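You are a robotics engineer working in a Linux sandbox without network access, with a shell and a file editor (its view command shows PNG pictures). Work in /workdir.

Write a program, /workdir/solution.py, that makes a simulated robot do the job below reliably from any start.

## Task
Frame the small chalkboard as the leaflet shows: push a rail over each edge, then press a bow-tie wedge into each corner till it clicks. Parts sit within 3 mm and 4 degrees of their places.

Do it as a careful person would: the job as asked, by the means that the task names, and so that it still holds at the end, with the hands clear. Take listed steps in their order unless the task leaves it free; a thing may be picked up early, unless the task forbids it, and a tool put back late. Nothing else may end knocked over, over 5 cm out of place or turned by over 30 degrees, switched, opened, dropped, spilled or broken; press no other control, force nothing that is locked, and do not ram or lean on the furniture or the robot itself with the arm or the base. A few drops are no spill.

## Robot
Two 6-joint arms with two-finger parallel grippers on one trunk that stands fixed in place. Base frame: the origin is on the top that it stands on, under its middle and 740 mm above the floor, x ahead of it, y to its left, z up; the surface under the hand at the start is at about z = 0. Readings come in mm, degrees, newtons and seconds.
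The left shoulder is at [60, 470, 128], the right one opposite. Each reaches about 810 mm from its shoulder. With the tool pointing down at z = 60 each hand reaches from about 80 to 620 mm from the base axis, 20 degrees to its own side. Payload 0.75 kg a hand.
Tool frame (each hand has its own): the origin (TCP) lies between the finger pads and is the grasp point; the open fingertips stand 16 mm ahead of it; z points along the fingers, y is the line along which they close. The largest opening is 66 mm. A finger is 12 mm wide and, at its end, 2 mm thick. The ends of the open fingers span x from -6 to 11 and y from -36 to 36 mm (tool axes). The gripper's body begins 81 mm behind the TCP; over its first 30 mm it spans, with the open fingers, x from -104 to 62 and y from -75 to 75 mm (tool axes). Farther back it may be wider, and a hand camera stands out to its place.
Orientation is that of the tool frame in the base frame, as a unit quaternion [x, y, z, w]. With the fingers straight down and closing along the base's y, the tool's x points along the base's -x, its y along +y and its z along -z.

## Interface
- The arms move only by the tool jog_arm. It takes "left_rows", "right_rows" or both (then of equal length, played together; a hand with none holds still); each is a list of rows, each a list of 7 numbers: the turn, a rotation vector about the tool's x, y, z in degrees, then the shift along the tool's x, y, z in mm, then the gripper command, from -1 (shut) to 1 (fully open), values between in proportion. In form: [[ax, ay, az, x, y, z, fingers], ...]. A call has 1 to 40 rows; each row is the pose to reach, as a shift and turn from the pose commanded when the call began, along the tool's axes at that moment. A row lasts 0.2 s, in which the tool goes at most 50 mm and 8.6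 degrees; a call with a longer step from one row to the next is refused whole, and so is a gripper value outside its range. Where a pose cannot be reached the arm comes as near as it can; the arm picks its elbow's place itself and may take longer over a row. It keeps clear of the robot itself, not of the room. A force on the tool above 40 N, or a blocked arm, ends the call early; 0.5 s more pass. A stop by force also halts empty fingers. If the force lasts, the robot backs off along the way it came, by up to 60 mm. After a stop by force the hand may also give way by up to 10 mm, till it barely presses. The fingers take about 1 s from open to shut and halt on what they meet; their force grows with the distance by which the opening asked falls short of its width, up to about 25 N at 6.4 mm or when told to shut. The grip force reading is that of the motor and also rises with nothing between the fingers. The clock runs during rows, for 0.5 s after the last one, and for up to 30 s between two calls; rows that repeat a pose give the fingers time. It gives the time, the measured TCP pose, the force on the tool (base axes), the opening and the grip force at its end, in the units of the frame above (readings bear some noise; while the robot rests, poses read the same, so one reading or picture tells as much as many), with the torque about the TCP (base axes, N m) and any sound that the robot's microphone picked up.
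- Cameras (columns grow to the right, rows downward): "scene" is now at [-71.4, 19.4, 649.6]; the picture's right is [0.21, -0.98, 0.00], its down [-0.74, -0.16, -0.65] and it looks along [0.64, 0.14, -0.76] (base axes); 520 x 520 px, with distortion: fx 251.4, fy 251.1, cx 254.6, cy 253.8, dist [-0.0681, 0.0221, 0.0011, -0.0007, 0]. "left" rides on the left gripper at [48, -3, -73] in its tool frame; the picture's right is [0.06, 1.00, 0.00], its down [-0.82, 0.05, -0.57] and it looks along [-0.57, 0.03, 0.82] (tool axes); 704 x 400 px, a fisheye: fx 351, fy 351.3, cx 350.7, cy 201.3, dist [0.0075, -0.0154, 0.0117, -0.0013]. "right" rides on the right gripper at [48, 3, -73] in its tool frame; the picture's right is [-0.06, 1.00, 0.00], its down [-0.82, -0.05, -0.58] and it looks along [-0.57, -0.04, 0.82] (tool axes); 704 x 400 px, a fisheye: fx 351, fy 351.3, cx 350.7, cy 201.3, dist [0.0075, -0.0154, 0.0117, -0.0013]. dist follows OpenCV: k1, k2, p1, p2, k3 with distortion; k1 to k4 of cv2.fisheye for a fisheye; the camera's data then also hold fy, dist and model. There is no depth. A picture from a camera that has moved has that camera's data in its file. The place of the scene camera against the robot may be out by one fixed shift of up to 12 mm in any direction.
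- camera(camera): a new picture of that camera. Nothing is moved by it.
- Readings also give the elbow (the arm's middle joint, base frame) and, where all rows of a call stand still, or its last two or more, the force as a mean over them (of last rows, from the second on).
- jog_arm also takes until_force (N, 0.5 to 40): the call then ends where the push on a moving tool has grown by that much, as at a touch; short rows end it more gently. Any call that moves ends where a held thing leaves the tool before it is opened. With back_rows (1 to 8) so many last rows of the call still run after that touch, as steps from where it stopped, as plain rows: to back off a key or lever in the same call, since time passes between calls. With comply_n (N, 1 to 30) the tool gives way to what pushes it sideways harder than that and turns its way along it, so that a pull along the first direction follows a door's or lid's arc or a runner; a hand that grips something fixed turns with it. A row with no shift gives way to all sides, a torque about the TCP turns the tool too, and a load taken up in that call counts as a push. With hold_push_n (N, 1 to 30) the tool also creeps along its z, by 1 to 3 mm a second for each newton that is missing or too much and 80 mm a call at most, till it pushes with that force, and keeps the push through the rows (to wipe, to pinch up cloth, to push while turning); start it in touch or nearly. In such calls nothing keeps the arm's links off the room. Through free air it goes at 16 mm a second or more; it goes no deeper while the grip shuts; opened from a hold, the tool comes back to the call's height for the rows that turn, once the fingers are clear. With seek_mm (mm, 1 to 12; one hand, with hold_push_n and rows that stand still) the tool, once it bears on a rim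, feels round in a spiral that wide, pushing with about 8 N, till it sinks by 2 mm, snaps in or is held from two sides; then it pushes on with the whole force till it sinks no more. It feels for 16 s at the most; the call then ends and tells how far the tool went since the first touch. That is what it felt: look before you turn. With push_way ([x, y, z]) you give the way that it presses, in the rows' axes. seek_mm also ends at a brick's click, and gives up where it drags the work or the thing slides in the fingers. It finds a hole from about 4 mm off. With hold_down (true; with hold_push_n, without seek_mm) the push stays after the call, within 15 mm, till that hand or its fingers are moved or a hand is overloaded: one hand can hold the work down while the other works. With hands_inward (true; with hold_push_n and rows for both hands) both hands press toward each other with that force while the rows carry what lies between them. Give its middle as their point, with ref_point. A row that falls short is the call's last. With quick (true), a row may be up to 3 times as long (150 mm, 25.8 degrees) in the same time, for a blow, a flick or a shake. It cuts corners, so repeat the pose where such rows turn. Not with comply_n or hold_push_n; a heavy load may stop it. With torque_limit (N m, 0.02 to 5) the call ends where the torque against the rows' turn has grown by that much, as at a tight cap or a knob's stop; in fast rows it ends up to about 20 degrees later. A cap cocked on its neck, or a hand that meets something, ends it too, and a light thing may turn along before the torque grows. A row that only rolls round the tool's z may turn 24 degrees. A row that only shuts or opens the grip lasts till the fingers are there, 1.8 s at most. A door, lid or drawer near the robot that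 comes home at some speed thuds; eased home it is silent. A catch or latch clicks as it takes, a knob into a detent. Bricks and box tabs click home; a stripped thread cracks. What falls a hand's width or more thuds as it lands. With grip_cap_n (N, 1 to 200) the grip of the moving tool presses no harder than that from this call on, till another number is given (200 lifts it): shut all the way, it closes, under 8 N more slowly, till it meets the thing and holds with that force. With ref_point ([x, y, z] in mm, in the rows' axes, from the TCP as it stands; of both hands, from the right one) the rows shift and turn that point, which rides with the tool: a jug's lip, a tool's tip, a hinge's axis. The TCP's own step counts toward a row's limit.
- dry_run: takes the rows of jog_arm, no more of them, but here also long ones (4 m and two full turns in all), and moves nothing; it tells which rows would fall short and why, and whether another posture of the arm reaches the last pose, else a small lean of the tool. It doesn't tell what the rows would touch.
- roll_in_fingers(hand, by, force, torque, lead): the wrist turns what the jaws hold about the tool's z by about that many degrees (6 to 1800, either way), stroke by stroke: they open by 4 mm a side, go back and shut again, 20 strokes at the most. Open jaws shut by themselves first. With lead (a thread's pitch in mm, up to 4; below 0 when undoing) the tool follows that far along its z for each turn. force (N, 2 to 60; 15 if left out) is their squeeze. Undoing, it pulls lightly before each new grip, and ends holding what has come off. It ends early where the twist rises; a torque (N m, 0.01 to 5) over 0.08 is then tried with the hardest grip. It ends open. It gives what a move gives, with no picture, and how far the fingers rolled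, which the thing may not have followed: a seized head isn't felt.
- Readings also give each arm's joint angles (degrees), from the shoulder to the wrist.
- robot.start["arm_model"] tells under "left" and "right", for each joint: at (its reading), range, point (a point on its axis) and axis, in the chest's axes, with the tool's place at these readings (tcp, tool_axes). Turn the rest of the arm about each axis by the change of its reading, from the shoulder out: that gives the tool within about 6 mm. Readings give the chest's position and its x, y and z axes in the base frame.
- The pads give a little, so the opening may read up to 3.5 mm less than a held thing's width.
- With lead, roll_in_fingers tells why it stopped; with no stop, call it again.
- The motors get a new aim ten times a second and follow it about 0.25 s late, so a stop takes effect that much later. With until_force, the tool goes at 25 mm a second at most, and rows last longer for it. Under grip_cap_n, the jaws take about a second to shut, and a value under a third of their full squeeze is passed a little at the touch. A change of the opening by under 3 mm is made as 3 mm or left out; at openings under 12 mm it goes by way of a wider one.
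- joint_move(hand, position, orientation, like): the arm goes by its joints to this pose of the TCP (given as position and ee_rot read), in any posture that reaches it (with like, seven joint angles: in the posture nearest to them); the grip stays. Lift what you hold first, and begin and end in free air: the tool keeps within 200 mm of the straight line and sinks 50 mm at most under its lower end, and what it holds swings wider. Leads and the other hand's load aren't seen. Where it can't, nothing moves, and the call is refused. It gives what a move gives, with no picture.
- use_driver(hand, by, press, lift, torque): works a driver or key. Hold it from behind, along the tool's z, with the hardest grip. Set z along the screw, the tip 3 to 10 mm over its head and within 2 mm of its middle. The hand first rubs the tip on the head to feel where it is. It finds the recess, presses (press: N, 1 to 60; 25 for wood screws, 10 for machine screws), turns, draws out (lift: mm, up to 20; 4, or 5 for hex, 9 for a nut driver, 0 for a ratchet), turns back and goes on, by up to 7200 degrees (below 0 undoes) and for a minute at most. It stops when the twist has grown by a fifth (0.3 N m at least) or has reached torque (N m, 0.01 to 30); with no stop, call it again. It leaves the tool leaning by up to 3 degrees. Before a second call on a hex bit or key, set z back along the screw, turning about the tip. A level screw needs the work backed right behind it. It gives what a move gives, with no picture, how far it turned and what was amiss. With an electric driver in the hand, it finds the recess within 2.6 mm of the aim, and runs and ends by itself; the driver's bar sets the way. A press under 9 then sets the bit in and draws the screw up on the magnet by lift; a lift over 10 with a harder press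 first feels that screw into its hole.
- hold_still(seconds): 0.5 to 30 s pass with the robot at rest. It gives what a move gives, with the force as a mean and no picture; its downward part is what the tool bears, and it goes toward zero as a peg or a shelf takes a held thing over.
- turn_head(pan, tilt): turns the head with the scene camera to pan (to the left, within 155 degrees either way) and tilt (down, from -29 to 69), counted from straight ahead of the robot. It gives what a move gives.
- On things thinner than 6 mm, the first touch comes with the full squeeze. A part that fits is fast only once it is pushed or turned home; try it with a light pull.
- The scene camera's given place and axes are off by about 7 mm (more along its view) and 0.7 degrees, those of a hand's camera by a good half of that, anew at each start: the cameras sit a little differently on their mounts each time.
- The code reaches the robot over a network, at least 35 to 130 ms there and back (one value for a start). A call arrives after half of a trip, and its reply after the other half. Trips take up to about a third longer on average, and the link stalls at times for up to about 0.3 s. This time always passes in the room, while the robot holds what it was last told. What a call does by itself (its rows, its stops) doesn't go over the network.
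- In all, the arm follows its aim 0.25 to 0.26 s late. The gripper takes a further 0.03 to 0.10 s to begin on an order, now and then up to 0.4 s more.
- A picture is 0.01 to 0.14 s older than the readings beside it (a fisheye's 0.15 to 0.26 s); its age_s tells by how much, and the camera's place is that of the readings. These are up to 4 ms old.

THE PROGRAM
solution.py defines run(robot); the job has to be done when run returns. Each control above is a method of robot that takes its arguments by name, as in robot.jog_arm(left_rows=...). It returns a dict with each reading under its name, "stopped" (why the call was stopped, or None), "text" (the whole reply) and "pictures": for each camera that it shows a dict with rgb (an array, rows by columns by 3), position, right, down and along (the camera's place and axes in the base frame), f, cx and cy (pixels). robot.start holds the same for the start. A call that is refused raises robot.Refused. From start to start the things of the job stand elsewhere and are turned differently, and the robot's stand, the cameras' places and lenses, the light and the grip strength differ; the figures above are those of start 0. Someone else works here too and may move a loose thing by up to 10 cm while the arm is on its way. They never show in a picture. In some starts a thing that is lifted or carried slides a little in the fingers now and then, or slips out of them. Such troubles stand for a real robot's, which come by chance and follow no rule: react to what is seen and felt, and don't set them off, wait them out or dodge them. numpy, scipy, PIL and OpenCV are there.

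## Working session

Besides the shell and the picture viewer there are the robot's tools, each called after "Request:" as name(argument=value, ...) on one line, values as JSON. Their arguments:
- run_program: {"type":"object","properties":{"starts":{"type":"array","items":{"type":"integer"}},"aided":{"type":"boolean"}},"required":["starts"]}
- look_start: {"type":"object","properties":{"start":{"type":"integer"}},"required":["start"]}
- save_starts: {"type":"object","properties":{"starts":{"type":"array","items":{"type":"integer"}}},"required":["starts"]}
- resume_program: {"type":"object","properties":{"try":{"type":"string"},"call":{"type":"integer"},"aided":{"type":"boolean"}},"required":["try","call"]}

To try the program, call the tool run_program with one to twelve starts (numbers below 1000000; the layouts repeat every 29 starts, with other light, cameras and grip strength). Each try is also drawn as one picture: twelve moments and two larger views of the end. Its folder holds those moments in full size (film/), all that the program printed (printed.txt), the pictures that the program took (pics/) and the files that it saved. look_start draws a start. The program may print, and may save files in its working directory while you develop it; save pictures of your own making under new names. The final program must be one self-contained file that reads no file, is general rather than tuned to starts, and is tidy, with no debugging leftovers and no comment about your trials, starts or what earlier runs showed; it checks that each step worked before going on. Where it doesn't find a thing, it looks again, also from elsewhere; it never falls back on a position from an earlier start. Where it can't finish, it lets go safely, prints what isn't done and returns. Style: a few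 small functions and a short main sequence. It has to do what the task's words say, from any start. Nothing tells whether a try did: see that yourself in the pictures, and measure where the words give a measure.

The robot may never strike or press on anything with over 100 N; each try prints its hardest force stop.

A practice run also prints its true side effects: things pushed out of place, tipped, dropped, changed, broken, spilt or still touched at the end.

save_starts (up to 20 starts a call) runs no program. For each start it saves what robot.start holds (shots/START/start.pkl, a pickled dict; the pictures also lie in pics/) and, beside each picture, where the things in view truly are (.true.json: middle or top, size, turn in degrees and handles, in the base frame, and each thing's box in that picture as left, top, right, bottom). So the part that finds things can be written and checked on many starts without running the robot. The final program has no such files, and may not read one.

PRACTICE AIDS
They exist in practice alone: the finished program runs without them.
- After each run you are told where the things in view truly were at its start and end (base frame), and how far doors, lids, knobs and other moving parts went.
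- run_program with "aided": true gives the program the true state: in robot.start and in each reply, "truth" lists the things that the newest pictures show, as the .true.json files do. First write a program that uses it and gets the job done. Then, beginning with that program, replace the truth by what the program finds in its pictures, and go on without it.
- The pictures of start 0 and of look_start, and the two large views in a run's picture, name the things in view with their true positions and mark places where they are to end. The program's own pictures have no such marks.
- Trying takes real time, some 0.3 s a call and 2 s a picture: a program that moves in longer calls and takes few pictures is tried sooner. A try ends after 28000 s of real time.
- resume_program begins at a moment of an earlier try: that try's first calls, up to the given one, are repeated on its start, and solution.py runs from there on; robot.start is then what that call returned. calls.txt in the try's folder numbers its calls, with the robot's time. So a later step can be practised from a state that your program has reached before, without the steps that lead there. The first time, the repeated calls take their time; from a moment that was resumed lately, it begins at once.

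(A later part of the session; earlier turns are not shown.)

```bash
cd /workdir; cat src/e_arm.py src/f_finding.py
```

```text
# ---------------------------------------------------------------- arms

def short_steps(poses):
    """The poses after the first, with more put in where a step is too long for one row."""
    for (p0, R0), (p1, R1) in zip(poses, poses[1:]):
        spin = rotvec(R1 @ R0.T)
        n = int(max(norm(p1 - p0) / 48, norm(spin) / 8.3)) + 1
        yield from ((p0 + (p1 - p0) * k, turn(spin * k) @ R0) for k in np.arange(1, n + 1) / n)


class Arm(Eye):
    """An arm with its camera. Poses are true ones: the readings plus the calibrated errors."""

    def __init__(self, world, name):
        self.world, self.robot, self.name = world, world.robot, name
        self.side = 1 if name == 'left' else -1
        # Errors of the six joints, of the shoulder's place, and of the camera's place and axes.
        self.slot = world.add([2.5] * 6 + [3.0] * 2 + [3.0, 3.0, 7.0] + [0.5] * 3)
        self.grip, self.calibrated = 1.0, False
        self.read(self.robot.start)
        self.command = self.reading
        picture = Picture(self.robot.start['pictures'][name])
        p, R = self.reading
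        self.mount = np.array([47.6, -2.9 * self.side, -73.1]), R.T @ picture.R

    def read(self, reply):
        self.reply = reply
        self.reading = (np.array(reply[self.name + '_position'], float),
                        Rotation.from_quat(reply[self.name + '_ee_rot']).as_matrix())
        self.q = inverse(self.side, *self.reading)
        self.width = reply[self.name + '_gripper_width']
        self.force = np.array(reply[self.name + '_ft_force'], float)

    def pose_at(self, q, x=None):
        errors = (self.world.x if x is None else x)[self.slot]
        p, R = forward(self.side, q + errors[:6])
        return p + on_mat(errors[6:]), R

    def pose(self, x=None):
        return self.pose_at(self.q, x)

    def joints(self, p, R):
        """The joint readings at which the tool is truly at this pose."""
        errors = self.world.x[self.slot]
        return inverse(self.side, p - on_mat(errors[6:]), R) - errors[:6]

    def camera_in_hand(self, x=None):
        errors = (self.world.x if x is None else x)[self.slot]
        t, M = self.mount
        return t + M @ errors[8:11], M @ turn(errors[11:])

    def camera(self, x=None):
        (p, R), (t, M) = self.pose(x), self.camera_in_hand(x)
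        return p + R @ t, R @ M

    def picture(self, data=None):
        """A picture from the hand with the fingers masked."""
        picture = Picture(data or self.robot.camera(camera=self.name)['pictures'][self.name])
        picture.p, picture.R = self.camera()
        t, M = self.camera_in_hand()
        for sign in (-1, 1):
            h = self.width / 2
            root = [(x, sign * (h + y), z) for x, y, z in
                    [(18, 27, -30), (22, 60, -42), (10, 150, -50), (-40, 150, -50), (-30, 7, -50), (-20, 9, -70)]]
            picture.hide((np.array(finger_tip(sign, self.width) + root) - t) @ M, 4)
        return picture

    def find_fingers(self, pictures):
        """Calibrates the camera's place on the hand by the open fingertips."""
        world = self.world
        picture = Picture({**pictures[0], 'rgb': np.max([data['rgb'] for data in pictures], 0)})

        def placed(x):
            t, M = self.camera_in_hand(x)
            return [(FINGERS, M.T, M.T @ (x[-3:] - t))]

        x, cov, share, _ = fit(picture, placed, np.append(world.x, np.zeros(3)),
                               block_diag(world.cov, 0.1 * np.eye(3)), 36)
        if share > 0.4:
            world.x, world.cov = x[:-3], cov[:-3, :-3]
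        return share > 0.4

    @staticmethod
    def friction(q):
        """How far each joint rests from its command after rising and after falling angles."""
        lever = (ry(q[1]) @ UPPER_ARM)[0] / FOREARM
        return np.array([[-0.1, -0.7 + 0.7 * lever, -0.48, -0.15, -0.22, -0.18],
                         [0.1, 0.9 + 1.3 * lever, 0.44, 0.15, 0.3, 0.22]])

    def rows(self, poses):
        p0, R0 = self.command
        return [[*rotvec(R0.T @ R).tolist(), *(R0.T @ (p - p0)).tolist(), self.grip] for p, R in poses]

    def send(self, poses, **options):
        """Commands the poses as they are; tells whether the arm went through all of them."""
        poses = list(short_steps([self.command] + poses))
        for k in range(0, len(poses), 40):
            self.read(self.robot.jog_arm(**{self.name + '_rows': self.rows(poses[k:k + 40])}, **options))
            if self.reply['stopped'] or 'out of reach' in self.reply['text']:
                self.command = self.reading
                return False
            self.command = poses[k:k + 40][-1]
        return True

    def path(self, goals, step):
        """Joint readings along straight lines through the goals (p, R)."""
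        p0, q0, path = self.pose()[0], self.q, []
        for p, R in goals:
            q1 = self.joints(p, R)
            n = int(max(norm(p - p0) / step, abs(q1 - q0).max() * 5 / step)) + 1
            path += [self.joints(p0 + (p - p0) * k, self.pose_at(q0 + (q1 - q0) * k)[1])
                     for k in np.arange(1, n + 1) / n]
            p0, q0 = p, q1
        return path

    def move(self, *goals, step=25.0, **options):
        """Goes through the goals with each joint's friction allowed for.

        A move in free air (one without options) also corrects what is taken to be the robot's command."""
        start = last = self.q
        lag, poses = self.q - inverse(self.side, *self.command), []
        for q in self.path(goals, step):
            needed = np.where(q > last, *self.friction(q))
            moves = abs(q - last) > 0.05 + 0.15 * abs(needed - lag)
            lag, last = np.where(moves, needed, lag), np.where(moves, q, last)
            poses.append(forward(self.side, last - lag))
        went = self.send(poses + poses[-1:], **options)
        if went and not options:
            self.command = forward(self.side, last - lag + 0.5 * np.clip(self.q - last, -1, 1) * (last != start))
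        return went

    def settle(self, p, R, within):
        """Comes down to a pose in free air in ever smaller steps, till it is close enough sideways."""
        for height in (10, 6, 3, 1.5, 0, -0.5, 0, -0.5):
            goal = p + height * UP
            if not self.move((goal, R), step=max(1, norm(self.pose()[0] - goal) / 8)):
                raise Trouble(f'the {self.name} hand was stopped')
            miss = self.pose()[0] - goal
            if height < 6 and norm(miss) > 5:
                raise Trouble(f'the {self.name} hand met something')
            if height < 2 and norm(miss[:2]) < within:
                return

    def open_to(self, width):
        self.grip = float(width / 33 - 1)
        self.send([self.command] * 4)

    def effort(self, p, R):
        """How awkward a pose is: inf out of reach, high near obstacles and near the arm's limits."""
        q = self.joints(p, R)
        if not (q[1] < 67 and 35 < q[2] < 173 and 12 < q[4] < 122 and abs(q[3]) < 85 and abs(q[5]) < 170):
            return np.inf
        points = np.vstack([HAND_POINTS, self.load.points()]) if self.load else HAND_POINTS
        points = p + points @ R.T
        crowding = np.maximum(0, 18 - self.world.room.clearance(points))
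        too_low = np.maximum(0, 36 - points[:len(HAND_POINTS), 2][HAND_POINTS[:, 2] < -50])
        return (crowding**2).sum() / 18 + too_low.sum() + 0.3 * max(0, 50 - q[2])

    def can_reach(self, p, R):
        """Asks the robot whether the arm would stay clear of itself at a pose."""
        rows = self.rows([forward(self.side, q) for q in self.path([(p, R)], 400)])
        return f'row {len(rows)}' not in self.robot.dry_run(**{self.name + '_rows': rows})['text']

    def travel(self, p, R):
        """Goes to a pose in free air, by way of open space where the hand or its load needs room to turn."""
        p0, R0 = self.pose()
        open_space = np.array([250.0, 200.0 * self.side, max(p0[2], p[2])])
        routes = [[(p0 + k * (open_space - p0), R0), (p + j * (open_space - p), R), (p, R)]
                  for k in (0, 0.3, 0.7) for j in (0, 0.3, 0.7)]

        def cost(route):
            poses = [self.pose_at(q) for q in self.path(route, 70)]
            return max(min(self.effort(*pose), 999) for pose in poses) + 0.3 * len(poses)

        self.move(*min(routes, key=cost))
        if norm(self.pose()[0] - p) > 20:
            raise Trouble(f'the {self.name} arm did not get where it was to go')

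    def park(self):
        p, R = self.pose()
        goal = np.array([250.0, 480.0, 290.0] if self.side > 0 else [240.0, -380.0, 260.0])
        if norm(p - goal) > 30:
            drawn_back = p - 0.1 * on_mat(p - SHOULDER * [1, self.side, 1])
            self.move((on_mat(p, max(p[2], 55)), R), (on_mat(drawn_back, max(p[2], 170)), R), (goal, DOWN))


# ---------------------------------------------------------------- finding the parts

def tool_axes(yaw, lean):
    """Fingers down and leaning away from the camera's side, which faces the direction yaw."""
    return rz(yaw) @ ry(-lean) @ DOWN


def view(arm, target, yaw, lean, distance):
    """A picture of a point from some distance, or None if the arm cannot get there."""
    R = tool_axes(yaw, lean)
    p = target - R @ (distance * ry(-22) @ UP + arm.mount[0])
    if arm.effort(p, R) < 10 and arm.can_reach(p, R):
        arm.travel(p, R)
        return arm.picture()


def facing(arm, point):
    return bearing(point[:2] - (SHOULDER * [1, arm.side, 1])[:2])


def calibrate(arm):
    """Finds the arm's errors from its fingertips and from several views of the board."""
    world, good = arm.world, 0
    arm.open_to(66)
    if not arm.find_fingers([world.robot.start['pictures'][arm.name], arm.picture().data]):
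        raise Trouble(f'the {arm.name} camera does not show the fingers')
    if arm is world.left:
        views = [(0, 0, 270), (-50, 0, 230), (-110, 0, 230), (-160, 0, 240), (-60, 15, 230), (50, -10, 230)]
    else:
        ahead = facing(arm, world.board.pose)
        views = [(ahead, 30, 380), (ahead - 28, 25, 330), (ahead + 28, 25, 330), (ahead, 10, 300)]
    for yaw, lean, distance in views:
        picture = view(arm, on_mat(world.board.pose, 10), yaw, lean, distance)
        good += bool(picture and arm.measure(picture, 36 if good < 2 else 16))
    if good < 2:
        raise Trouble(f'the {arm.name} camera does not find the board')
    arm.calibrated = True


def use(arm):
    """Gets an arm ready for work, with the other one out of its way."""
    (arm.world.right if arm is arm.world.left else arm.world.left).park()
    if not arm.calibrated:
        calibrate(arm)
    return arm


def find_board(world):
    world.right.park()
    world.left.park()
    for pan, tilt in HEAD_VIEWS:
        picture = world.head.picture(pan, tilt)
        score, pose = next(search(picture, BOARD, np.array([330, 150]), 400, cell=3))
        if score > 0.55:
            world.board = Part(world, BOARD, [*pose[:2], wrap(pose[2], 90)])
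            world.head.measure(picture, 4)
            world.room = Room(picture, [world.board])
            use(world.left)
            return
    raise Trouble('the board was not found')


def pictures_of_mat(world):
    """Pictures from the head and then, for as long as more are asked for, from the hands."""
    for pan, tilt in HEAD_VIEWS:
        yield world.head.picture(pan, tilt)
    for arm, x, y in [(world.left, 350, 100), (world.left, 450, 400), (world.left, 250, 350), (world.left, 320, 600),
                      (world.left, 170, 100), (world.right, 250, -180), (world.right, 470, -170)]:
        target = np.array([x, y, 0.0])
        yield view(use(arm), target, facing(arm, target), 0, 300)


def survey(world):
    """Finds all the loose parts anew."""
    world.right.park()
    world.left.park()
    earlier = world.loose()
    world.parts = [part for part in world.parts if part not in earlier]
    for k, picture in enumerate(filter(None, pictures_of_mat(world))):
        for shape, least in (RAIL, 0.55), (WEDGE, 0.15):
            missing = 4 - sum(part.shape is shape for part in world.parts)
            matches = search(picture, shape, np.array([330, 170]), 520, world.parts, cell=3)
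            for _, pose in itertools.islice(itertools.takewhile(lambda m: m[0] > least, matches), missing):
                same = [part for part in earlier if part.shape is shape and norm((part.pose - pose)[:2]) < 8]
                if same:
                    world.parts.append(same[0])
                else:
                    Part(world, shape, pose)
        if k == 0:
            world.room = Room(picture, world.parts)
        if len(world.parts) == 9:
            return
    raise Trouble('not all parts were found')


def look(arm, part):
    """Measures a part from close by; tells whether it lies as it was thought to."""
    world, picture, before = arm.world, arm.picture(), part.pose
    if not arm.measure(picture, 10, part):
        spin = 12 if part.shape is RAIL else 90
        _, pose = next(search(picture, part.shape, before, 24, world.others(part),
                              (before[2] - spin, before[2] + spin + 1), 1.5))
        for along in (0, -10, 10):
            part.put(shifted(pose, along, 0), 3)
            if arm.measure(picture, 10, part):
                break
        else:
            part.put(before, 3)
            raise Trouble('a part is not where it was')
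    return norm((part.pose - before)[:2]) < 8 and abs(wrap(part.pose[2] - before[2])) < 12
```

```bash
cd /workdir; cat src/g_handling.py src/h_job.py src/i_main.py
```

```text
# ---------------------------------------------------------------- handling a part

def holds(yaws, height):
    """Tool poses in a part's frame with the fingertips at a height, and how little each is liked."""
    for yaw, lean in itertools.product(yaws, (0, 10, -10, 20, -20, 30, -30)):
        M = tool_axes(yaw, lean)
        pad = UP * (height - 3 * M[2, 2] + 5 * abs(M[2, 0]))
        yield (pad - M @ (TIP - 3 * UP), M), 0.2 * abs(lean)


HOLDS = {RAIL: list(holds((0, 180), 5)), WEDGE: list(holds((90, 270), 6))}
WIDTH = {RAIL: 36, WEDGE: 28}
OPENING = {RAIL: 43, WEDGE: 38}


def tool_pose(pose, hold, z):
    """Where the tool is when it holds a part whose underside is at height z."""
    return on_mat(pose, z) + rz(pose[2]) @ hold[0], rz(pose[2]) @ hold[1]


def hover(p, R):
    return p + 15 * UP - 35 * R[:, 2], R


class Load:
    """A part between the fingers."""

    def __init__(self, arm, part, z):
        self.arm, self.part, self.origin, self.play = arm, part, (part.pose, z), 0.8
        p, R = arm.pose()
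        self.R, self.t = R.T @ rz(part.pose[2]), R.T @ (on_mat(part.pose, z) - p)

    def height(self):
        p, R = self.arm.pose()
        return (p + R @ self.t)[2]

    def hold(self):
        return -self.R.T @ self.t, self.R.T

    def pose(self):
        p, R = self.arm.pose()
        return np.append((p + R @ self.t)[:2], bearing((R @ self.R)[:, 0]))

    def points(self):
        return self.part.shape.points[::12] @ self.R.T + self.t

    def slid(self, x):
        return turn(x[3:]) @ self.R, TIP + turn(x[3:]) @ (self.t - TIP) + x[:3]

    def seen(self, x=np.zeros(6)):
        (R, t), (eye, M) = self.slid(x), self.arm.camera_in_hand()
        return self.part.shape, M.T @ R, M.T @ (t - eye)

    def measure(self, picture):
        """Finds how the part sits in the fingers now. Once gripped, it can only slide downward."""
        down = self.arm.pose()[1][2]
        leeway = block_diag(self.play**2 * np.eye(3) + np.outer(down, down) / self.play, np.eye(3))
        x, _, share, _ = fit(picture, lambda x: [self.seen(x)], np.zeros(6), leeway, 16)
        self.play = 0.2
        if share < 0.25 or self.arm.width < WIDTH[self.part.shape] - 5:
            raise Trouble('a part slipped in the fingers')
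        self.R, self.t = self.slid(x)


def strains(arm, part, pose, z):
    """For each hold, how awkward it is with the part at this pose."""
    fingers = np.array([(x, sign * (OPENING[part.shape] / 2 + y), z) for x in (-4, 12) for sign in (-1, 1)
                        for y, z in ((2, 17), (5, 10), (10, 0))])
    near = [other for other in arm.world.loose() if other is not part and other.distance(on_mat(pose)) < 50]
    costs = []
    for hold, _ in HOLDS[part.shape]:
        p, R = tool_pose(pose, hold, z)
        cost = arm.effort(p, R)
        if cost < np.inf:
            cost = max(cost, arm.effort(*hover(p, R)))
            cost += sum(4 * max(0, 3 - other.distance(p + fingers @ R.T).min()) for other in near)
        costs.append(cost)
    return np.array(costs)


def ways(arm, part, goals, z, raised=0.0):
    """(cost, arm, hold, goal) of each way to take a part to one of the goals at height z."""
    taking = strains(arm, part, part.pose, part.z + raised)
    return [(cost + dislike, arm, hold, goal) for goal in goals if taking.min() < np.inf
            for cost, (hold, dislike) in zip(taking + strains(arm, part, goal, z + raised), HOLDS[part.shape])]


def free_spots(world, part):
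    """Poses on the mat, clear of the frame and of all else, those between the two arms first."""
    places = grid_around((230, 20), 480, 32).reshape(-1, 2)
    for place in sorted(places[places[:, 0] > 100], key=lambda place: norm(place - [210, 0])):
        for yaw in range(0, 360, 45 if part.shape is RAIL else 30):
            pose = np.append(place, yaw)
            points = part.points(pose)[::6] * [1, 1, 0] + 8 * UP
            if (not covered(points, BOARD, world.board.pose, 72).any() and world.room.clearance(points).min() > 30
                    and all(other.distance(points).min() > 25 for other in world.others(part))):
                yield pose


def detours(world, part, goals, z):
    """Ways to a free spot from which the left hand can take a part on to the goals."""
    left, found = world.left, []
    later = np.array([dislike for _, dislike in HOLDS[part.shape]])
    later = later + np.min([strains(left, part, goal, z) for goal in goals] or [0], 0)
    for spot in itertools.islice(free_spots(world, part), 150):
        onward = min(later + strains(left, part, spot, 0))
        if onward < min(later) + 8:
            found += [(cost + onward + 12, *way) for arm in (left, world.right)
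                      for cost, *way in ways(arm, part, [spot], 0)]
        if found and min(way[0] for way in found) < min(later) + 16:
            break
    return found


def easiest(options, part, z, raised=0.0):
    """The arm, hold and goal of the cheapest way that keeps the robot clear of itself."""
    for cost, arm, hold, goal in sorted(options, key=lambda way: way[0])[:60]:
        if (cost < 150 and use(arm).can_reach(*tool_pose(part.pose, hold, part.z + raised))
                and arm.can_reach(*tool_pose(goal, hold, z + raised))):
            return arm, hold, goal
    raise Trouble('a part is out of reach')


def go_over(arm, part, hold):
    """Brings the open hand over a part; tells whether that lies as it was thought to."""
    use(arm).travel(*hover(*tool_pose(part.pose, hold, part.z)))
    arm.open_to(OPENING[part.shape])
    return look(arm, part)


def grasp(arm, part, hold, raised=0.0):
    p, R = tool_pose(part.pose, hold, part.z + raised)
    arm.settle(p + UP * (21 - raised), R, within=1)
    arm.move((p, R), step=5, until_force=18)
    if norm(arm.pose()[0] - p) > 3:
        raise Trouble('the fingers met something beside a part')
    arm.open_to(0)
    if abs(arm.width - WIDTH[part.shape] + 1) > 3:
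        raise Trouble('the fingers missed a part')


def lift(arm):
    p, R = arm.pose()
    arm.move((p + 15 * UP, R), hover(p, R), step=10)


def carry(arm, goal, z):
    """Brings what the hand holds over a goal and sees how it sits in the fingers."""
    arm.travel(*hover(*tool_pose(goal, arm.load.hold(), z)))
    picture = arm.picture()
    arm.load.measure(picture)
    return picture


def release(arm, z=0.0):
    """Opens the fingers and takes the hand up."""
    part = arm.load.part
    part.put(arm.load.pose(), 1.5)
    arm.open_to(WIDTH[part.shape] + 4)
    part.z, arm.load = z, None
    arm.world.allow_shift(0.7)
    lift(arm)


def set_down(arm, goal):
    hold = arm.load.hold()
    p, R = tool_pose(goal, hold, -1)
    arm.settle(p + 27 * UP, R, within=1)
    arm.move((p, R), step=5, until_force=18)
    if arm.load.height() > 5:
        raise Trouble('something is in the way of a part')
    release(arm)


def fetch(world, part, goals, z, arms):
    """Picks a part up for one of the goals, first moving it to a free spot if need be.

    Gives the arm and the goal. Without goals the part is only moved out of the way."""
    for _ in range(8):
        options = [way for arm in arms for way in ways(arm, part, goals, z)]
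        if min([way[0] for way in options] + [99]) > 14:
            options += detours(world, part, goals, z)
        arm, hold, goal = easiest(options, part, z)
        if not go_over(arm, part, hold):
            continue
        grasp(arm, part, hold)
        arm.load = Load(arm, part, part.z)
        world.parts.remove(part)
        lift(arm)
        arm.load.measure(arm.picture())
        if any(goal is final for final in goals):
            return arm, goal
        carry(arm, goal, 0)
        set_down(arm, goal)
        look(arm, part)
        if not goals:
            return None
    raise Trouble('a part could not be picked up')


# ---------------------------------------------------------------- the job

EDGES = (270, 0, 90, 180)
HEAD_VIEWS = [(0, 55), (25, 55), (-25, 55), (0, 42)]
STANDOFF = 14
OVER_BOARD = 7.5
RAIL_TOP, SOCKET_FLOOR, WEDGE_TOP = 22, 13, 27


def off_home(world, edge):
    return norm(relative(world.rails[edge].pose, world.home(edge)) * [1, 1, 1.6])


def slide_home(world, edge):
    """Grips a rail above the board's level and pushes it over its edge."""
    rail = world.rails[edge]
    arm, hold, _ = easiest(ways(world.left, rail, [world.home(edge)], 0, OVER_BOARD), rail, 0, OVER_BOARD)
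    go_over(arm, rail, hold)
    grasp(arm, rail, hold, OVER_BOARD)
    load = Load(arm, rail, 0)
    for _ in range(5):
        rail.put(load.pose(), 0.7)
        arm.measure(arm.picture(), 6, rail)
        load = Load(arm, rail, load.height())
        if off_home(world, edge) < 0.35:
            break
        if relative(rail.pose, world.home(edge))[1] < -4:
            arm.move(tool_pose(world.home(edge, 2), load.hold(), -0.5), step=2, until_force=20)
        else:
            arm.move(tool_pose(world.home(edge), load.hold(), 0.3), step=1)
    rail.put(load.pose(), 0.7)
    world.allow_shift(0.5)
    arm.open_to(OPENING[RAIL])
    lift(arm)
    look(arm, rail)
    if off_home(world, edge) > 2:
        raise Trouble('a rail did not go over its edge')


def fit_rail(world, edge):
    if edge not in world.rails:
        survey(world)
        place = world.home(edge, STANDOFF)
        in_the_way = [part for part in world.loose() if covered(part.points(), RAIL, place, 18).any()]
        rail = min(world.loose(RAIL), key=lambda part: (part not in in_the_way, part.pose[1]))
        for part in in_the_way:
            if part is not rail:
                fetch(world, part, [], 0, [])
        arm, _ = fetch(world, rail, [place], 0, [world.left, world.right])
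        arm.measure(carry(arm, place, 0), 6)
        set_down(arm, world.home(edge, STANDOFF))
        look(arm, rail)
        world.rails[edge] = rail
    slide_home(world, edge)


def gap(world, corner):
    return norm(relative(*world.pockets(corner))[:2])


def close_corners(world):
    """Shifts rails till the two halves of each socket meet."""
    for _ in range(7):
        world.allow_shift(0.5)
        for yaw in (-90, 0):
            picture = view(use(world.left), on_mat(world.board.pose, 22), yaw, 0, 230)
            if picture:
                world.left.measure(picture, 6)
        if max(gap(world, corner) for corner in EDGES) < 0.8:
            return
        misses = {edge: relative(shifted(world.rails[edge].pose, 0, 92, -edge), world.board.pose) for edge in EDGES}
        middle = np.mean(list(misses.values()), 0)
        world.board.put(shifted(world.board.pose, *middle), 0)
        slide_home(world, max(EDGES, key=lambda edge: norm((misses[edge] - middle) * [1, 1, 1.6])))
    raise Trouble('the corners of the frame do not close')


def insert(arm, corner):
    """Sets the wedge in the hand into a socket, as deep as the fingers can follow."""
    world, load = arm.world, arm.load

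    def goal():
        return shifted(world.socket(corner), 0, 0, flip)

    flip = 180 * (abs(wrap(load.goal[2] - world.socket(corner)[2])) > 90)
    for _ in range(4):
        arm.measure(carry(arm, goal(), RAIL_TOP), 6)
        arm.settle(*tool_pose(goal(), load.hold(), RAIL_TOP + 2), within=0.6)
        arm.move(tool_pose(goal(), load.hold(), RAIL_TOP - 6), step=1)
        if load.height() < RAIL_TOP - 3:
            return release(arm, SOCKET_FLOOR + 1)
        world.allow_shift(0.7)
        lift(arm)
    raise Trouble('a wedge does not go into its socket')


def press(arm, wedge):
    """Presses a wedge with the shut fingers, harder and harder till it clicks."""
    R = arm.pose()[1]
    p = on_mat(wedge.pose, WEDGE_TOP) - R @ TIP
    arm.open_to(0)
    arm.settle(p + 6 * UP, R, within=1)
    for depth in (4, 7, 10, 13, 16):
        went = arm.move((p - depth * UP, R), step=1.5)
        clicked = 'snap' in arm.reply['text']
        if clicked or not went:
            break
    arm.move((p + 15 * UP, R), hover(p, R), step=5)
    arm.world.allow_shift(1)
    if not clicked:
        raise Trouble('a wedge did not click')


def fit_wedge(world, corner):
    survey(world)
    socket = world.socket(corner)
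    wedge = min(world.loose(WEDGE), key=lambda part: norm(part.pose[:2] - [330, 330]))
    arm, goal = fetch(world, wedge, [socket, socket + [0, 0, 180]], RAIL_TOP - 6, [world.left])
    arm.load.goal = goal
    insert(arm, corner)
    look(arm, wedge)
    press(arm, wedge)
    wedge.z, world.wedges[corner] = SOCKET_FLOOR, wedge


def let_go(arm):
    """Puts back what the hand still holds and takes the hand away."""
    if arm.load and arm.width > 8:
        pose, z = arm.load.origin
        with contextlib.suppress(Trouble):
            lift(arm)
            arm.travel(*hover(*tool_pose(pose, arm.load.hold(), z)))
            set_down(arm, pose)
    arm.load = None
    if arm.width < 40:
        arm.open_to(arm.width + 5)
    arm.park()


def attempt(step, world, *arguments):
    """Does a step; after trouble it lets go, looks round and begins the step again."""
    for tries_left in range(5, -1, -1):
        try:
            return step(world, *arguments)
        except Trouble:
            let_go(world.right)
            let_go(world.left)
            if not tries_left:
                raise
```

```bash
cd /workdir; cat dev/hooks.py; echo ------; cat dev/e7.py; echo ------; cat dev/e10.py; echo -----; cat dev/mksnap.sh; echo ----; cat dev/v.py; echo ----; cat dev/lib.py; echo ---; cat dev/sub.py; ls dev runs
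```

```text
import pickle, time
np.set_printoptions(precision=2,suppress=True,linewidth=200)
LOG=[];MOV=[];TAG=[''];DEPTH=[0];OUT=open('trace.txt','w');WORLD=[None];NCALL=[0]
def note(*a):
    print(f'{NCALL[0]:3d}','  '*DEPTH[0],*a,file=OUT,flush=True)
_fit=fit
def fit(*a):
    global LAST
    LAST=_fit(*a); return LAST
_picture=Arm.picture
def picture(self,data=None):
    P=_picture(self,data); d=dict(P.data); d['png']=cv2.imencode('.jpg',d.pop('rgb')[...,::-1],[1,97])[1]
    W=self.world; nm={BOARD:'B',RAIL:'R',WEDGE:'W'}
    LOG.append(dict(arm=self.name,data=d,reply={k:v for k,v in self.reply.items() if k not in('pictures','truth','arm_model')},x=W.x.copy(),cov=np.float32(W.cov),cam=(P.p,P.R),tag=TAG[0],call=NCALL[0],
        parts=[(nm[p.shape],p.slot,p.z) for p in W.parts],load=self.load and (nm[self.load.part.shape],self.load.R,self.load.t),after=[])); return P
Arm.picture=picture
def fmt(v):
    if isinstance(v,Part): return {BOARD:'B',RAIL:'R',WEDGE:'W'}[v.shape]+str(v.pose)
    if isinstance(v,Arm): return v.name
    if isinstance(v,(World,Picture,Head,Load)): return ''
    if isinstance(v,tuple) and len(v)==2 and np.shape(v[1])==(3,3):
        M=v[1]@DOWN; return f'{v[0]}y{bearing(M[:,0]):.0f}l{np.degrees(np.arcsin(M[2,0])):.0f}s{np.degrees(np.arcsin(M[2,1])):.0f}'
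    if isinstance(v,(list,tuple)): return '('+' '.join(map(fmt,v[:4]))+')' if len(v)<9 else f'<{len(v)}>'
    if isinstance(v,float): return f'{v:.2f}'
    return str(v)
def traced(name):
    f=globals().get(name)
    if f is None: return
    def g(*a,**k):
        note(name,*map(fmt,a)); DEPTH[0]+=1; old=TAG[0]; TAG[0]=name; t=time.process_time()
        try: r=f(*a,**k)
        except Exception as e:
            note('!!',name,repr(e)); raise
        finally: DEPTH[0]-=1; TAG[0]=old
        if name in('easiest','look','detours'): note(' ->',fmt(r),'%.1fs'%(time.process_time()-t))
        if name=='survey': note(' ->',*map(fmt,a[0].parts),'%.1fs'%(time.process_time()-t))
        return r
    globals()[name]=g
for n in 'calibrate survey look detours easiest grasp carry release set_down fetch slide_home fit_rail close_corners fit_wedge insert press let_go recover'.split(): traced(n)
_measure=Eye.measure
def measure(self,picture,reach,part=None):
    r=_measure(self,picture,reach,part); W=self.world; parts=[part or W.board]+W.frame()
    note('measure',r,np.array(LAST[2:]),fmt(parts[0]),'jit %.2f %.2f'%(norm(LAST[0][-6:-3]),norm(LAST[0][-3:])),*([W.x[self.slot][:8]] if TAG[0]=='calibrate' else []),
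       *([relative(W.rails[e].pose,W.home(e)) for e in W.rails] if TAG[0] in('slide_home','close_corners','insert') or part in W.rails.values() else []))
    if len(W.rails)==4: note('   gaps',*[relative(*W.pockets(c)) for c in EDGES])
    if LOG and isinstance(self,Arm):
        LOG[-1]['x1']=LAST[0].copy(); LOG[-1]['parts1']=[({BOARD:'B',RAIL:'R',WEDGE:'W'}[p.shape],p.slot,p.z) for p in dict.fromkeys(parts+W.parts)]
    return r
_move=Arm.move
def move(self,*goals,**k):
    q0=self.q; c0=inverse(self.side,*self.command); r=_move(self,*goals,**k); p,R=self.pose()
    MOV.append(dict(arm=self.name,q0=q0,c0=c0,goals=[self.joints(*g) for g in goals],q=self.q,cmd=inverse(self.side,*self.command),tag=TAG[0],load=bool(self.load),call=NCALL[0],ok=r,F=self.force))
    if TAG[0] in('grasp','slide_home','set_down','insert','press','fit_wedge') or not r: note('. move',r,'z %.1f'%goals[-1][0][2],'miss',p-goals[-1][0],rotvec(R@goals[-1][1].T),'F',self.force)
    return r
Arm.move=move
Eye.measure=measure
_lm=Load.measure
def lm(self,picture):
    try: return _lm(self,picture)
    finally:
        note('load',np.array(LAST[2:]),LAST[0],'w',self.arm.width); LOG[-1]['load1']=(LOG[-1]['load'][0],self.R,self.t)
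Load.measure=lm
def extra(r): return [l for l in r['text'].split('\n') if l and not l.startswith(('left_','right_','chest','head','time_s','left joints','right joints','stops so'))]
class Spy:
    def __init__(s,r): s._r=r; s.start=r.start; s.Refused=r.Refused
    def __getattr__(s,n):
        def g(*a,**k):
            NCALL[0]+=1; r=getattr(s._r,n)(*a,**k)
            if n in('jog_arm','hold_still','joint_move'):
                e=[l for l in extra(r) if True]
                if e or r['stopped']: note('  #',r['stopped'],e)
            return r
        return g
def truth(robot,names=('rail','board','wedge')):
    r=robot.camera(camera='scene')
    note('truth',[(t['name'][-4:],*map(int,t['centre']),int(t['yaw']),t['tilt']) for t in r.get('truth',[]) if t['name'].endswith(names)])
def snapshot(world,name):
    W=world; keep=W.robot; objs=[W,W.left,W.right]
    for o in objs: o.robot=None
    for A in objs[1:]: A.reply={k:v for k,v in A.reply.items() if k not in('pictures','truth','arm_model')}
    def enc(o):
        if isinstance(o,Shape): return ('shape',{BOARD:'BOARD',RAIL:'RAIL',WEDGE:'WEDGE'}[o])
        if isinstance(o,type) and o.__name__ in('World','Arm','Head','Part','Room','Load'): return ('shape',o.__name__)
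    class P(pickle.Pickler):
        def persistent_id(s,o): return enc(o)
    import io,zlib
    free=W.room.free; W.room.free=np.int8(np.clip(free,-100,100).round()); grid=W.room.grid; W.room.grid=grid[:1,:1]
    b=io.BytesIO(); P(b,2).dump((W,NCALL[0])); open(name+'.snap','wb').write(zlib.compress(b.getvalue())); W.room.free=free; W.room.grid=grid
    for o in objs: o.robot=keep
    note('SNAP',name)
def unsnap(robot):
    import io,zlib,base64
    class U(pickle.Unpickler):
        def persistent_load(s,k): return globals()[k[1]]
    W,NCALL[0]=U(io.BytesIO(zlib.decompress(base64.b64decode(SNAP)))).load(); W.room.free=np.float32(W.room.free)
    for o in (W,W.left,W.right): o.robot=robot
    return W
_run=globals().get('run')
def run(robot):
    try: (globals().get('main') or _run)(Spy(robot))
    finally: pickle.dump(LOG,open('log.pkl','wb')); pickle.dump(MOV,open('mov.pkl','wb')); print('cpu',time.process_time(),'calls',NCALL[0],'pics',len(LOG))
------
def main(robot):
    world = World(robot)
    attempt(find_board,world)
    for edge in EDGES:
        attempt(fit_rail,world, edge)
        truth(robot)
    snapshot(world,'rails')
    attempt(close_corners,world)
    truth(robot)
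    survey(world); snapshot(world,'closed')
------
def main(robot):
    world=unsnap(robot); corner=270; arm=world.left; load=arm.load; flip=world.flip
    TAG[0]='insert'
    for k,off in enumerate([(0,1.3),(0,-1.3),(1.5,0),(-1.2,1),(0,2),(0,-2),(1,-1),(0,0)]):
        goal=lambda x=0,y=0: shifted(world.socket(corner),off[0]+x,off[1]+y,flip)
        old=world.socket(corner); world.allow_shift(1)
        arm.measure(carry(arm, shifted(old,0,0,flip), RAIL_TOP), 6)
        print('    moved',relative(world.socket(corner),old),'gap',relative(*world.pockets(corner)),'hold',load.hold()[0])
        arm.settle(*tool_pose(goal(), load.hold(), RAIL_TOP + 2), within=0.5)
        st=lambda: '%s h%.1f F%.0f'%(relative(load.pose(),world.socket(corner))[:2],load.height(),arm.force[2])
        out=[st()]
        arm.move(tool_pose(goal(), load.hold(), 19), step=1, quick=False); out.append(st())
        for z in (18.5,17.5,16.5):
            arm.move(*[tool_pose(goal(x,y), load.hold(), z) for x,y in((.7,1.3),(-.7,1.3),(-.7,-1.3),(.7,-1.3),(0,0))], step=1, quick=False); out.append(st())
        print(off,*out,sep=' | ')
        p,R=arm.pose(); arm.move((p+15*UP,R),step=3,quick=False); 
        if arm.width<20: print('lost'); break
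-----
#!/bin/bash
echo "SNAP='$(base64 -w0 $1)'" > /workdir/dev/snap.py
----
"""v.py run calls... [sc=1] [base=map] [crop=x0,y0,x1,y1] [cols=2] [before]"""
from lib import *
import mont
opt=dict(a.split('=') for a in sys.argv if '=' in a); calls=[int(a) for a in sys.argv[2:] if a.isdigit()]
ims=[]; sc=float(opt.get('sc',1))
for l in getlog(sys.argv[1]):
    if l['call'] in calls:
        W,A,P=restore(l,'before' not in sys.argv)
        for base in opt.get('base','').split(','):
            im=overlay(P,[] if 'raw' in sys.argv else seen(A,W.parts,W.jit),sc,base=base or None)
            if 'crop' in opt:
                x0,y0,x1,y1=[int(int(v)*sc) for v in opt['crop'].split(',')]; im=im[y0:y1,x0:x1].copy()
            cv2.putText(im,f"{l['call']} {l['tag']}",(5,15),0,.5,(0,255,255),1); ims.append(im)
mont.mont(ims,'/workdir/dev/m1.png',int(opt.get('cols',2)))
----
import glob,json,pickle,os,sys
for f in sorted(glob.glob('/workdir/src/[a-y]_*.py')): exec(compile(open(f).read(),f,'exec'))
np.set_printoptions(precision=2,suppress=True,linewidth=200)
SH=dict(B=BOARD,R=RAIL,W=WEDGE)
def load(f):
    j=json.load(open(f[:-4]+'.json')); j['rgb']=cv2.imread(f)[...,::-1].copy(); return j
class FakeRobot:
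    def __init__(s,start): s.start=start
def overlay(picture,things,sc=1,gamma=.7,base=None):
    im=np.uint8(255*(picture.data['rgb'][...,::-1]/255.)**gamma) if base is None else cv2.cvtColor(np.uint8(255*np.nan_to_num(picture.maps[base]).clip(0,1)),cv2.COLOR_GRAY2BGR)
    im=cv2.resize(im,None,fx=sc,fy=sc,interpolation=cv2.INTER_CUBIC)
    for k,(shape,R,t) in enumerate(things):
        i=shape.outline(-R.T@t)
        for other,M,o in things[:k]+things[k+1:]: i&=~other.hides((shape.points@R.T+t-o)@M,-o@M)
        for u in picture.pixels(shape.points[i]@R.T+t):
            if np.isfinite(u).all() and abs(u).max()<2000: cv2.circle(im,np.int32(((u+.5)*sc-.5)*16),12,(0,0,255),-1,cv2.LINE_AA,4)
    m=cv2.resize(np.uint8(np.isnan(picture.maps['mat'])),None,fx=sc,fy=sc,interpolation=cv2.INTER_NEAREST); im[m>0,0]=np.minimum(im[m>0,0].astype(int)+70,255)
    return im
def seen(arm,parts,jit=np.zeros(6)):
    p,R=arm.camera(); p,R=p+jit[:3],turn(jit[3:])@R
    return [(a.shape,R.T@rz(a.pose[2]),R.T@(on_mat(a.pose,a.z)-p)) for a in parts]+([arm.load.seen()] if arm.load else [])
_fit=fit
def fit(*a):
    global LAST
    LAST=_fit(*a); return LAST
def rundir(run): return sorted(glob.glob(f'/workdir/runs/{int(run):03d}_*' if str(run).isdigit() else f'/workdir/runs/{run}'))[0]
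def getlog(run):
    L=pickle.load(open(rundir(run)+'/log.pkl','rb'))
    for l in L:
        if 'data' in l: l['data']['rgb']=cv2.imdecode(l['data']['png'],1)[...,::-1].copy()
    return L
def start(n): return pickle.load(open(f'/workdir/shots/{n}/start.pkl','rb'))
def mkpart(W,nm,slot,z):
    p=Part.__new__(Part); p.world,p.shape,p.slot,p.z=W,SH[nm],slot,z; return p
def restore(l,after=False):
    """world, arm and picture as they were at a log entry"""
    W=World(FakeRobot(start(0))); A=getattr(W,l['arm']); A.read(l['reply'])
    P=Picture(l['data']); A.mount=A.mount[0],A.reading[1].T@P.R
    W.x=l['x'].copy(); W.cov=np.float64(l['cov']); parts=l['parts']; ld=l['load']; W.jit=np.zeros(6)
    if after and 'x1' in l: W.x=l['x1'][:-6].copy(); parts=l['parts1']; W.jit=l['x1'][-6:]
    if after and 'load1' in l: ld=l['load1']
    W.parts=[mkpart(W,*p) for p in parts]
    W.board=[p for p in W.parts if p.shape is BOARD][0]
    if ld:
        A.load=Load.__new__(Load); A.load.arm,A.load.part,A.load.R,A.load.t=A,mkpart(W,ld[0],None,0),ld[1],ld[2]
    return W,A,A.picture(l['data'])
---
def sub(f,a,b,n=1):
    f='/workdir/'+f; s=open(f).read(); assert s.count(a)==n,(f,a,s.count(a)); open(f,'w').write(s.replace(a,b))
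def block(f,first,last,new):
    """replace from 'first' up to (not including) 'last'"""
    f='/workdir/'+f; s=open(f).read(); assert s.count(first)==1,(f,first,s.count(first)); i=s.index(first); j=s.index(last,i+1) if last else len(s); open(f,'w').write(s[:i]+new+s[j:])
dev:
base.py
cal5.pkl
cal5b.pkl
ctl0.py
e1.py
e10.py
e2.py
e3.py
e4.py
e5.py
e6.py
e7.py
e8.py
e9.py
fit0.py
hooks.py
k1.py
kin0.py
kin1.py
l3.png
l5.png
l9.png
lay.py
lay2.py
lay3.py
lib.py
m1.png
m2.png
mksnap.sh
mont.py
sc0.png
sc12.png
sc24.png
snap.py
sub.py
t1.py
t10.py
t11.py
t12.py
t13.py
t14.py
t15.py
t16.py
t17.py
t18.py
t19.py
t2.py
t20.py
t21.py
t22.py
t23.py
t24.py
t25.py
t3.py
t4.py
t5.py
t6.py
t7.py
t8.py
t9.py
v.py
vis0.py

runs:
003_start2
004_start2
005_start0
006_start0
006_start1
006_start4
007_start0
008_start0
009_start0
010_start0
011_start0
012_start0
013_start0
014_start0
015_start0
016_start0
017_start0
018_start0
018_start1
018_start2
019_start1
020_start0
021_start0
022_start0
```

View /workdir/start0/pics/000_scene.png

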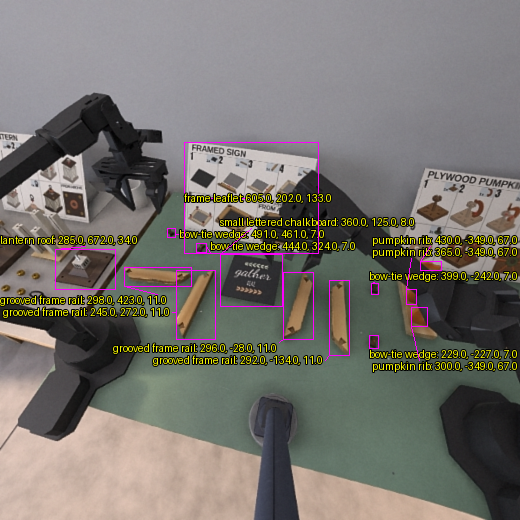

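```bash
cd /workdir; cat runs/015_start0/trace.txt | tail -40; cat runs/015_start0/printed.txt | tail -30; ls runs/015_start0
```

```text
612  . move True z 50.5 miss [ 0.53 -0.07  0.48] [-0.18 -0.17 -0.39] F [ 1.9 -1.3  1.7]
613  . move True z 48.5 miss [ 0.17 -0.01  1.59] [ 0.19 -0.36 -0.37] F [0.4 0.3 1.8]
614  . move True z 46.5 miss [2.05 0.94 0.85] [-0.18 -0.44  0.63] F [-1.1  0.4  2.2]
615  . move True z 44.5 miss [ 0.04 -0.75 -0.46] [ 0.12 -0.17 -0.68] F [ 1.9 -1.5  2.2]
616  . move True z 42.5 miss [ 0.38 -0.46  1.09] [-0.15 -0.18  0.2 ] F [-1.5 -0.3  3.8]
617  . move True z 40.5 miss [ 0.59 -0.55  2.89] [-0.15 -0.18 -0.31] F [-0.7 -1.7 10.1]
618  . move True z 38.5 miss [ 0.81 -0.54  4.7 ] [-0.25 -0.23  0.05] F [-1.8 -0.6 11.3]
619  . move True z 36.5 miss [ 1.   -0.41  6.38] [-0.21 -0.33  0.16] F [-2.2 -0.9 14.6]
620    # None ['heard: snap']
620  . move True z 34.5 miss [ 1.36 -0.6   7.58] [-0.56 -0.9   0.33] F [ 0.4 -2.7 18. ]
622  . move True z 92.0 miss [ 0.76 -0.87  8.54] [-0.56 -0.93 -0.36] F [ 0.3  0.3 -4.6]
625  truth [('rail', 358, 219, 11, -180, 0), ('rail', 358, 35, 11, 0, 0), ('rail', 266, 127, 11, -90, 0), ('rail', 451, 127, 11, 90, 0), ('edge', 491, 461, 7, 8, 0), ('edge', 449, 217, 20, 90, 0), ('edge', 229, -227, 7, -60, 0), ('edge', 399, -242, 7, -50, 0), ('oard', 358, 127, 8, -90, 0)]
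625  fetch  W[498. 464.  60.] ([ 271.47  217.25 -134.01] [271.47 217.25  45.99]) 17 (left)
625    easiest <28> W[498. 464.  60.] 17
627     -> (left [ 0.   4.  23.9]y90l0s0 [ 271.47  217.25 -134.01]) 0.0s
630    look left W[498. 464.  60.]
631      measure True [0.67 0.56] W[493.48 464.02  53.18] jit 0.11 0.08
631     -> True 0.2s
631    grasp left W[493.48 464.02  53.18] [ 0.   4.  23.9]y90l0s0
632      . move True z 44.9 miss [ 0.7  -1.92 -0.15] [-0.1   0.09 -0.15] F [1.6 0.  2.6]
633      . move True z 44.9 miss [0.84 0.53 0.2 ] [-0.3  -0.23  0.26] F [0.9 1.  3.2]
634      . move True z 44.9 miss [-1.43 -0.95 -0.87] [0.02 0.06 0.02] F [-0.9 -0.3  2.5]
635      . move True z 44.9 miss [-0.04 -0.13  0.13] [0.01 0.05 0.11] F [ 1.4 -0.3  2.1]
636      . move True z 23.9 miss [ 1.17 -0.02  0.83] [ 0.04  0.18 -0.42] F [ 1.3 -0.6  2.6]
639    load [0.64 0.33] [ 0.42 -0.23  0.3  -0.09 -3.24 -0.19] w 27.0
639  carry left [ 271.83  217.55 -134.1 ] 22
641    load [0.64 0.4 ] [ 0.05 -0.01 -0.2  -0.13  0.06 -0.02] w 27.0
641  measure True [0.95 0.  ] B[362.94 128.59   1.02] jit 0.19 0.07 [-0.54  0.51 -0.03] [-0.08 -0.19 -0.27] [-0.41 -0.75 -0.29] [-1.31  0.21  0.07]
641  gap [0.07 1.15 0.1 ]
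642  . move True z 55.3 miss [1.34 2.65 0.07] [ 0.51 -0.5   0.08] F [ 0.9 -0.6  2.3]
643  . move True z 55.3 miss [-0.44  0.16 -0.1 ] [ 0.03 -0.09 -0.26] F [ 0.9 -0.6  3.3]
644  load [0.56 0.35] [ 0.01 -0.02  0.26 -0.06  0.24  0.08] w 27.0
644  measure True [0.74 0.  ] B[362.92 128.59   1.02] jit 0.19 0.05 [-0.35  0.45  0.02] [-0.11 -0.3  -0.31] [-0.51 -0.69 -0.31] [-1.24  0.35  0.08]
644  gap [0.   1.17 0.06]
644  hold [-0.07  4.76 23.54]y89l-3s-0
645  . move True z 48.0 miss [ 0.55  0.59 -0.27] [ 0.04 -0.05  0.24] F [1.5 0.1 2.6]
646  . move True z 48.0 miss [ 0.36 -0.98  0.41] [-0.02 -0.14 -0.38] F [ 0.5 -1.1  3.2]
647  . move True z 48.0 miss [-0.62  0.15  0.07] [-0.18  0.03  0.1 ] F [ 0.6 -0.3  3.4]
648  . move True z 48.0 miss [0.06 0.88 0.28] [ 0.43  0.07 -0.19] F [ 0.4 -0.6  2.9]
649  . move True z 48.0 miss [ 0.12 -0.27 -1.87] [-0.09 -0.12  0.12] F [ 0.1 -0.3  3.1]
cpu 2.252787348 calls 649 pics 13
Traceback (most recent call last):
  File "solution.py", line 1189, in run
    try: (globals().get('main') or _run)(Spy(robot))
         ~~~~~~~~~~~~~~~~~~~~~~~~~~~~~~~^^^^^^^^^^^^
  File "solution.py", line 1219, in main
    insert(world,180,(0,0))
    ~~~~~~^^^^^^^^^^^^^^^^^
  File "solution.py", line 1201, in insert
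    arm.settle(*tool_pose(goal(),hold,24.5),within=.3)
    ~~~~~~~~~~^^^^^^^^^^^^^^^^^^^^^^^^^^^^^^^^^^^^^^^^
  File "solution.py", line 632, in settle
    raise Trouble(f'the {self.name} hand did not settle')
<run_path>.Trouble: the left hand did not settle
calls.txt
film
film.png
log.pkl
mov.pkl
pics
printed.txt
solution.py
trace.txt
```

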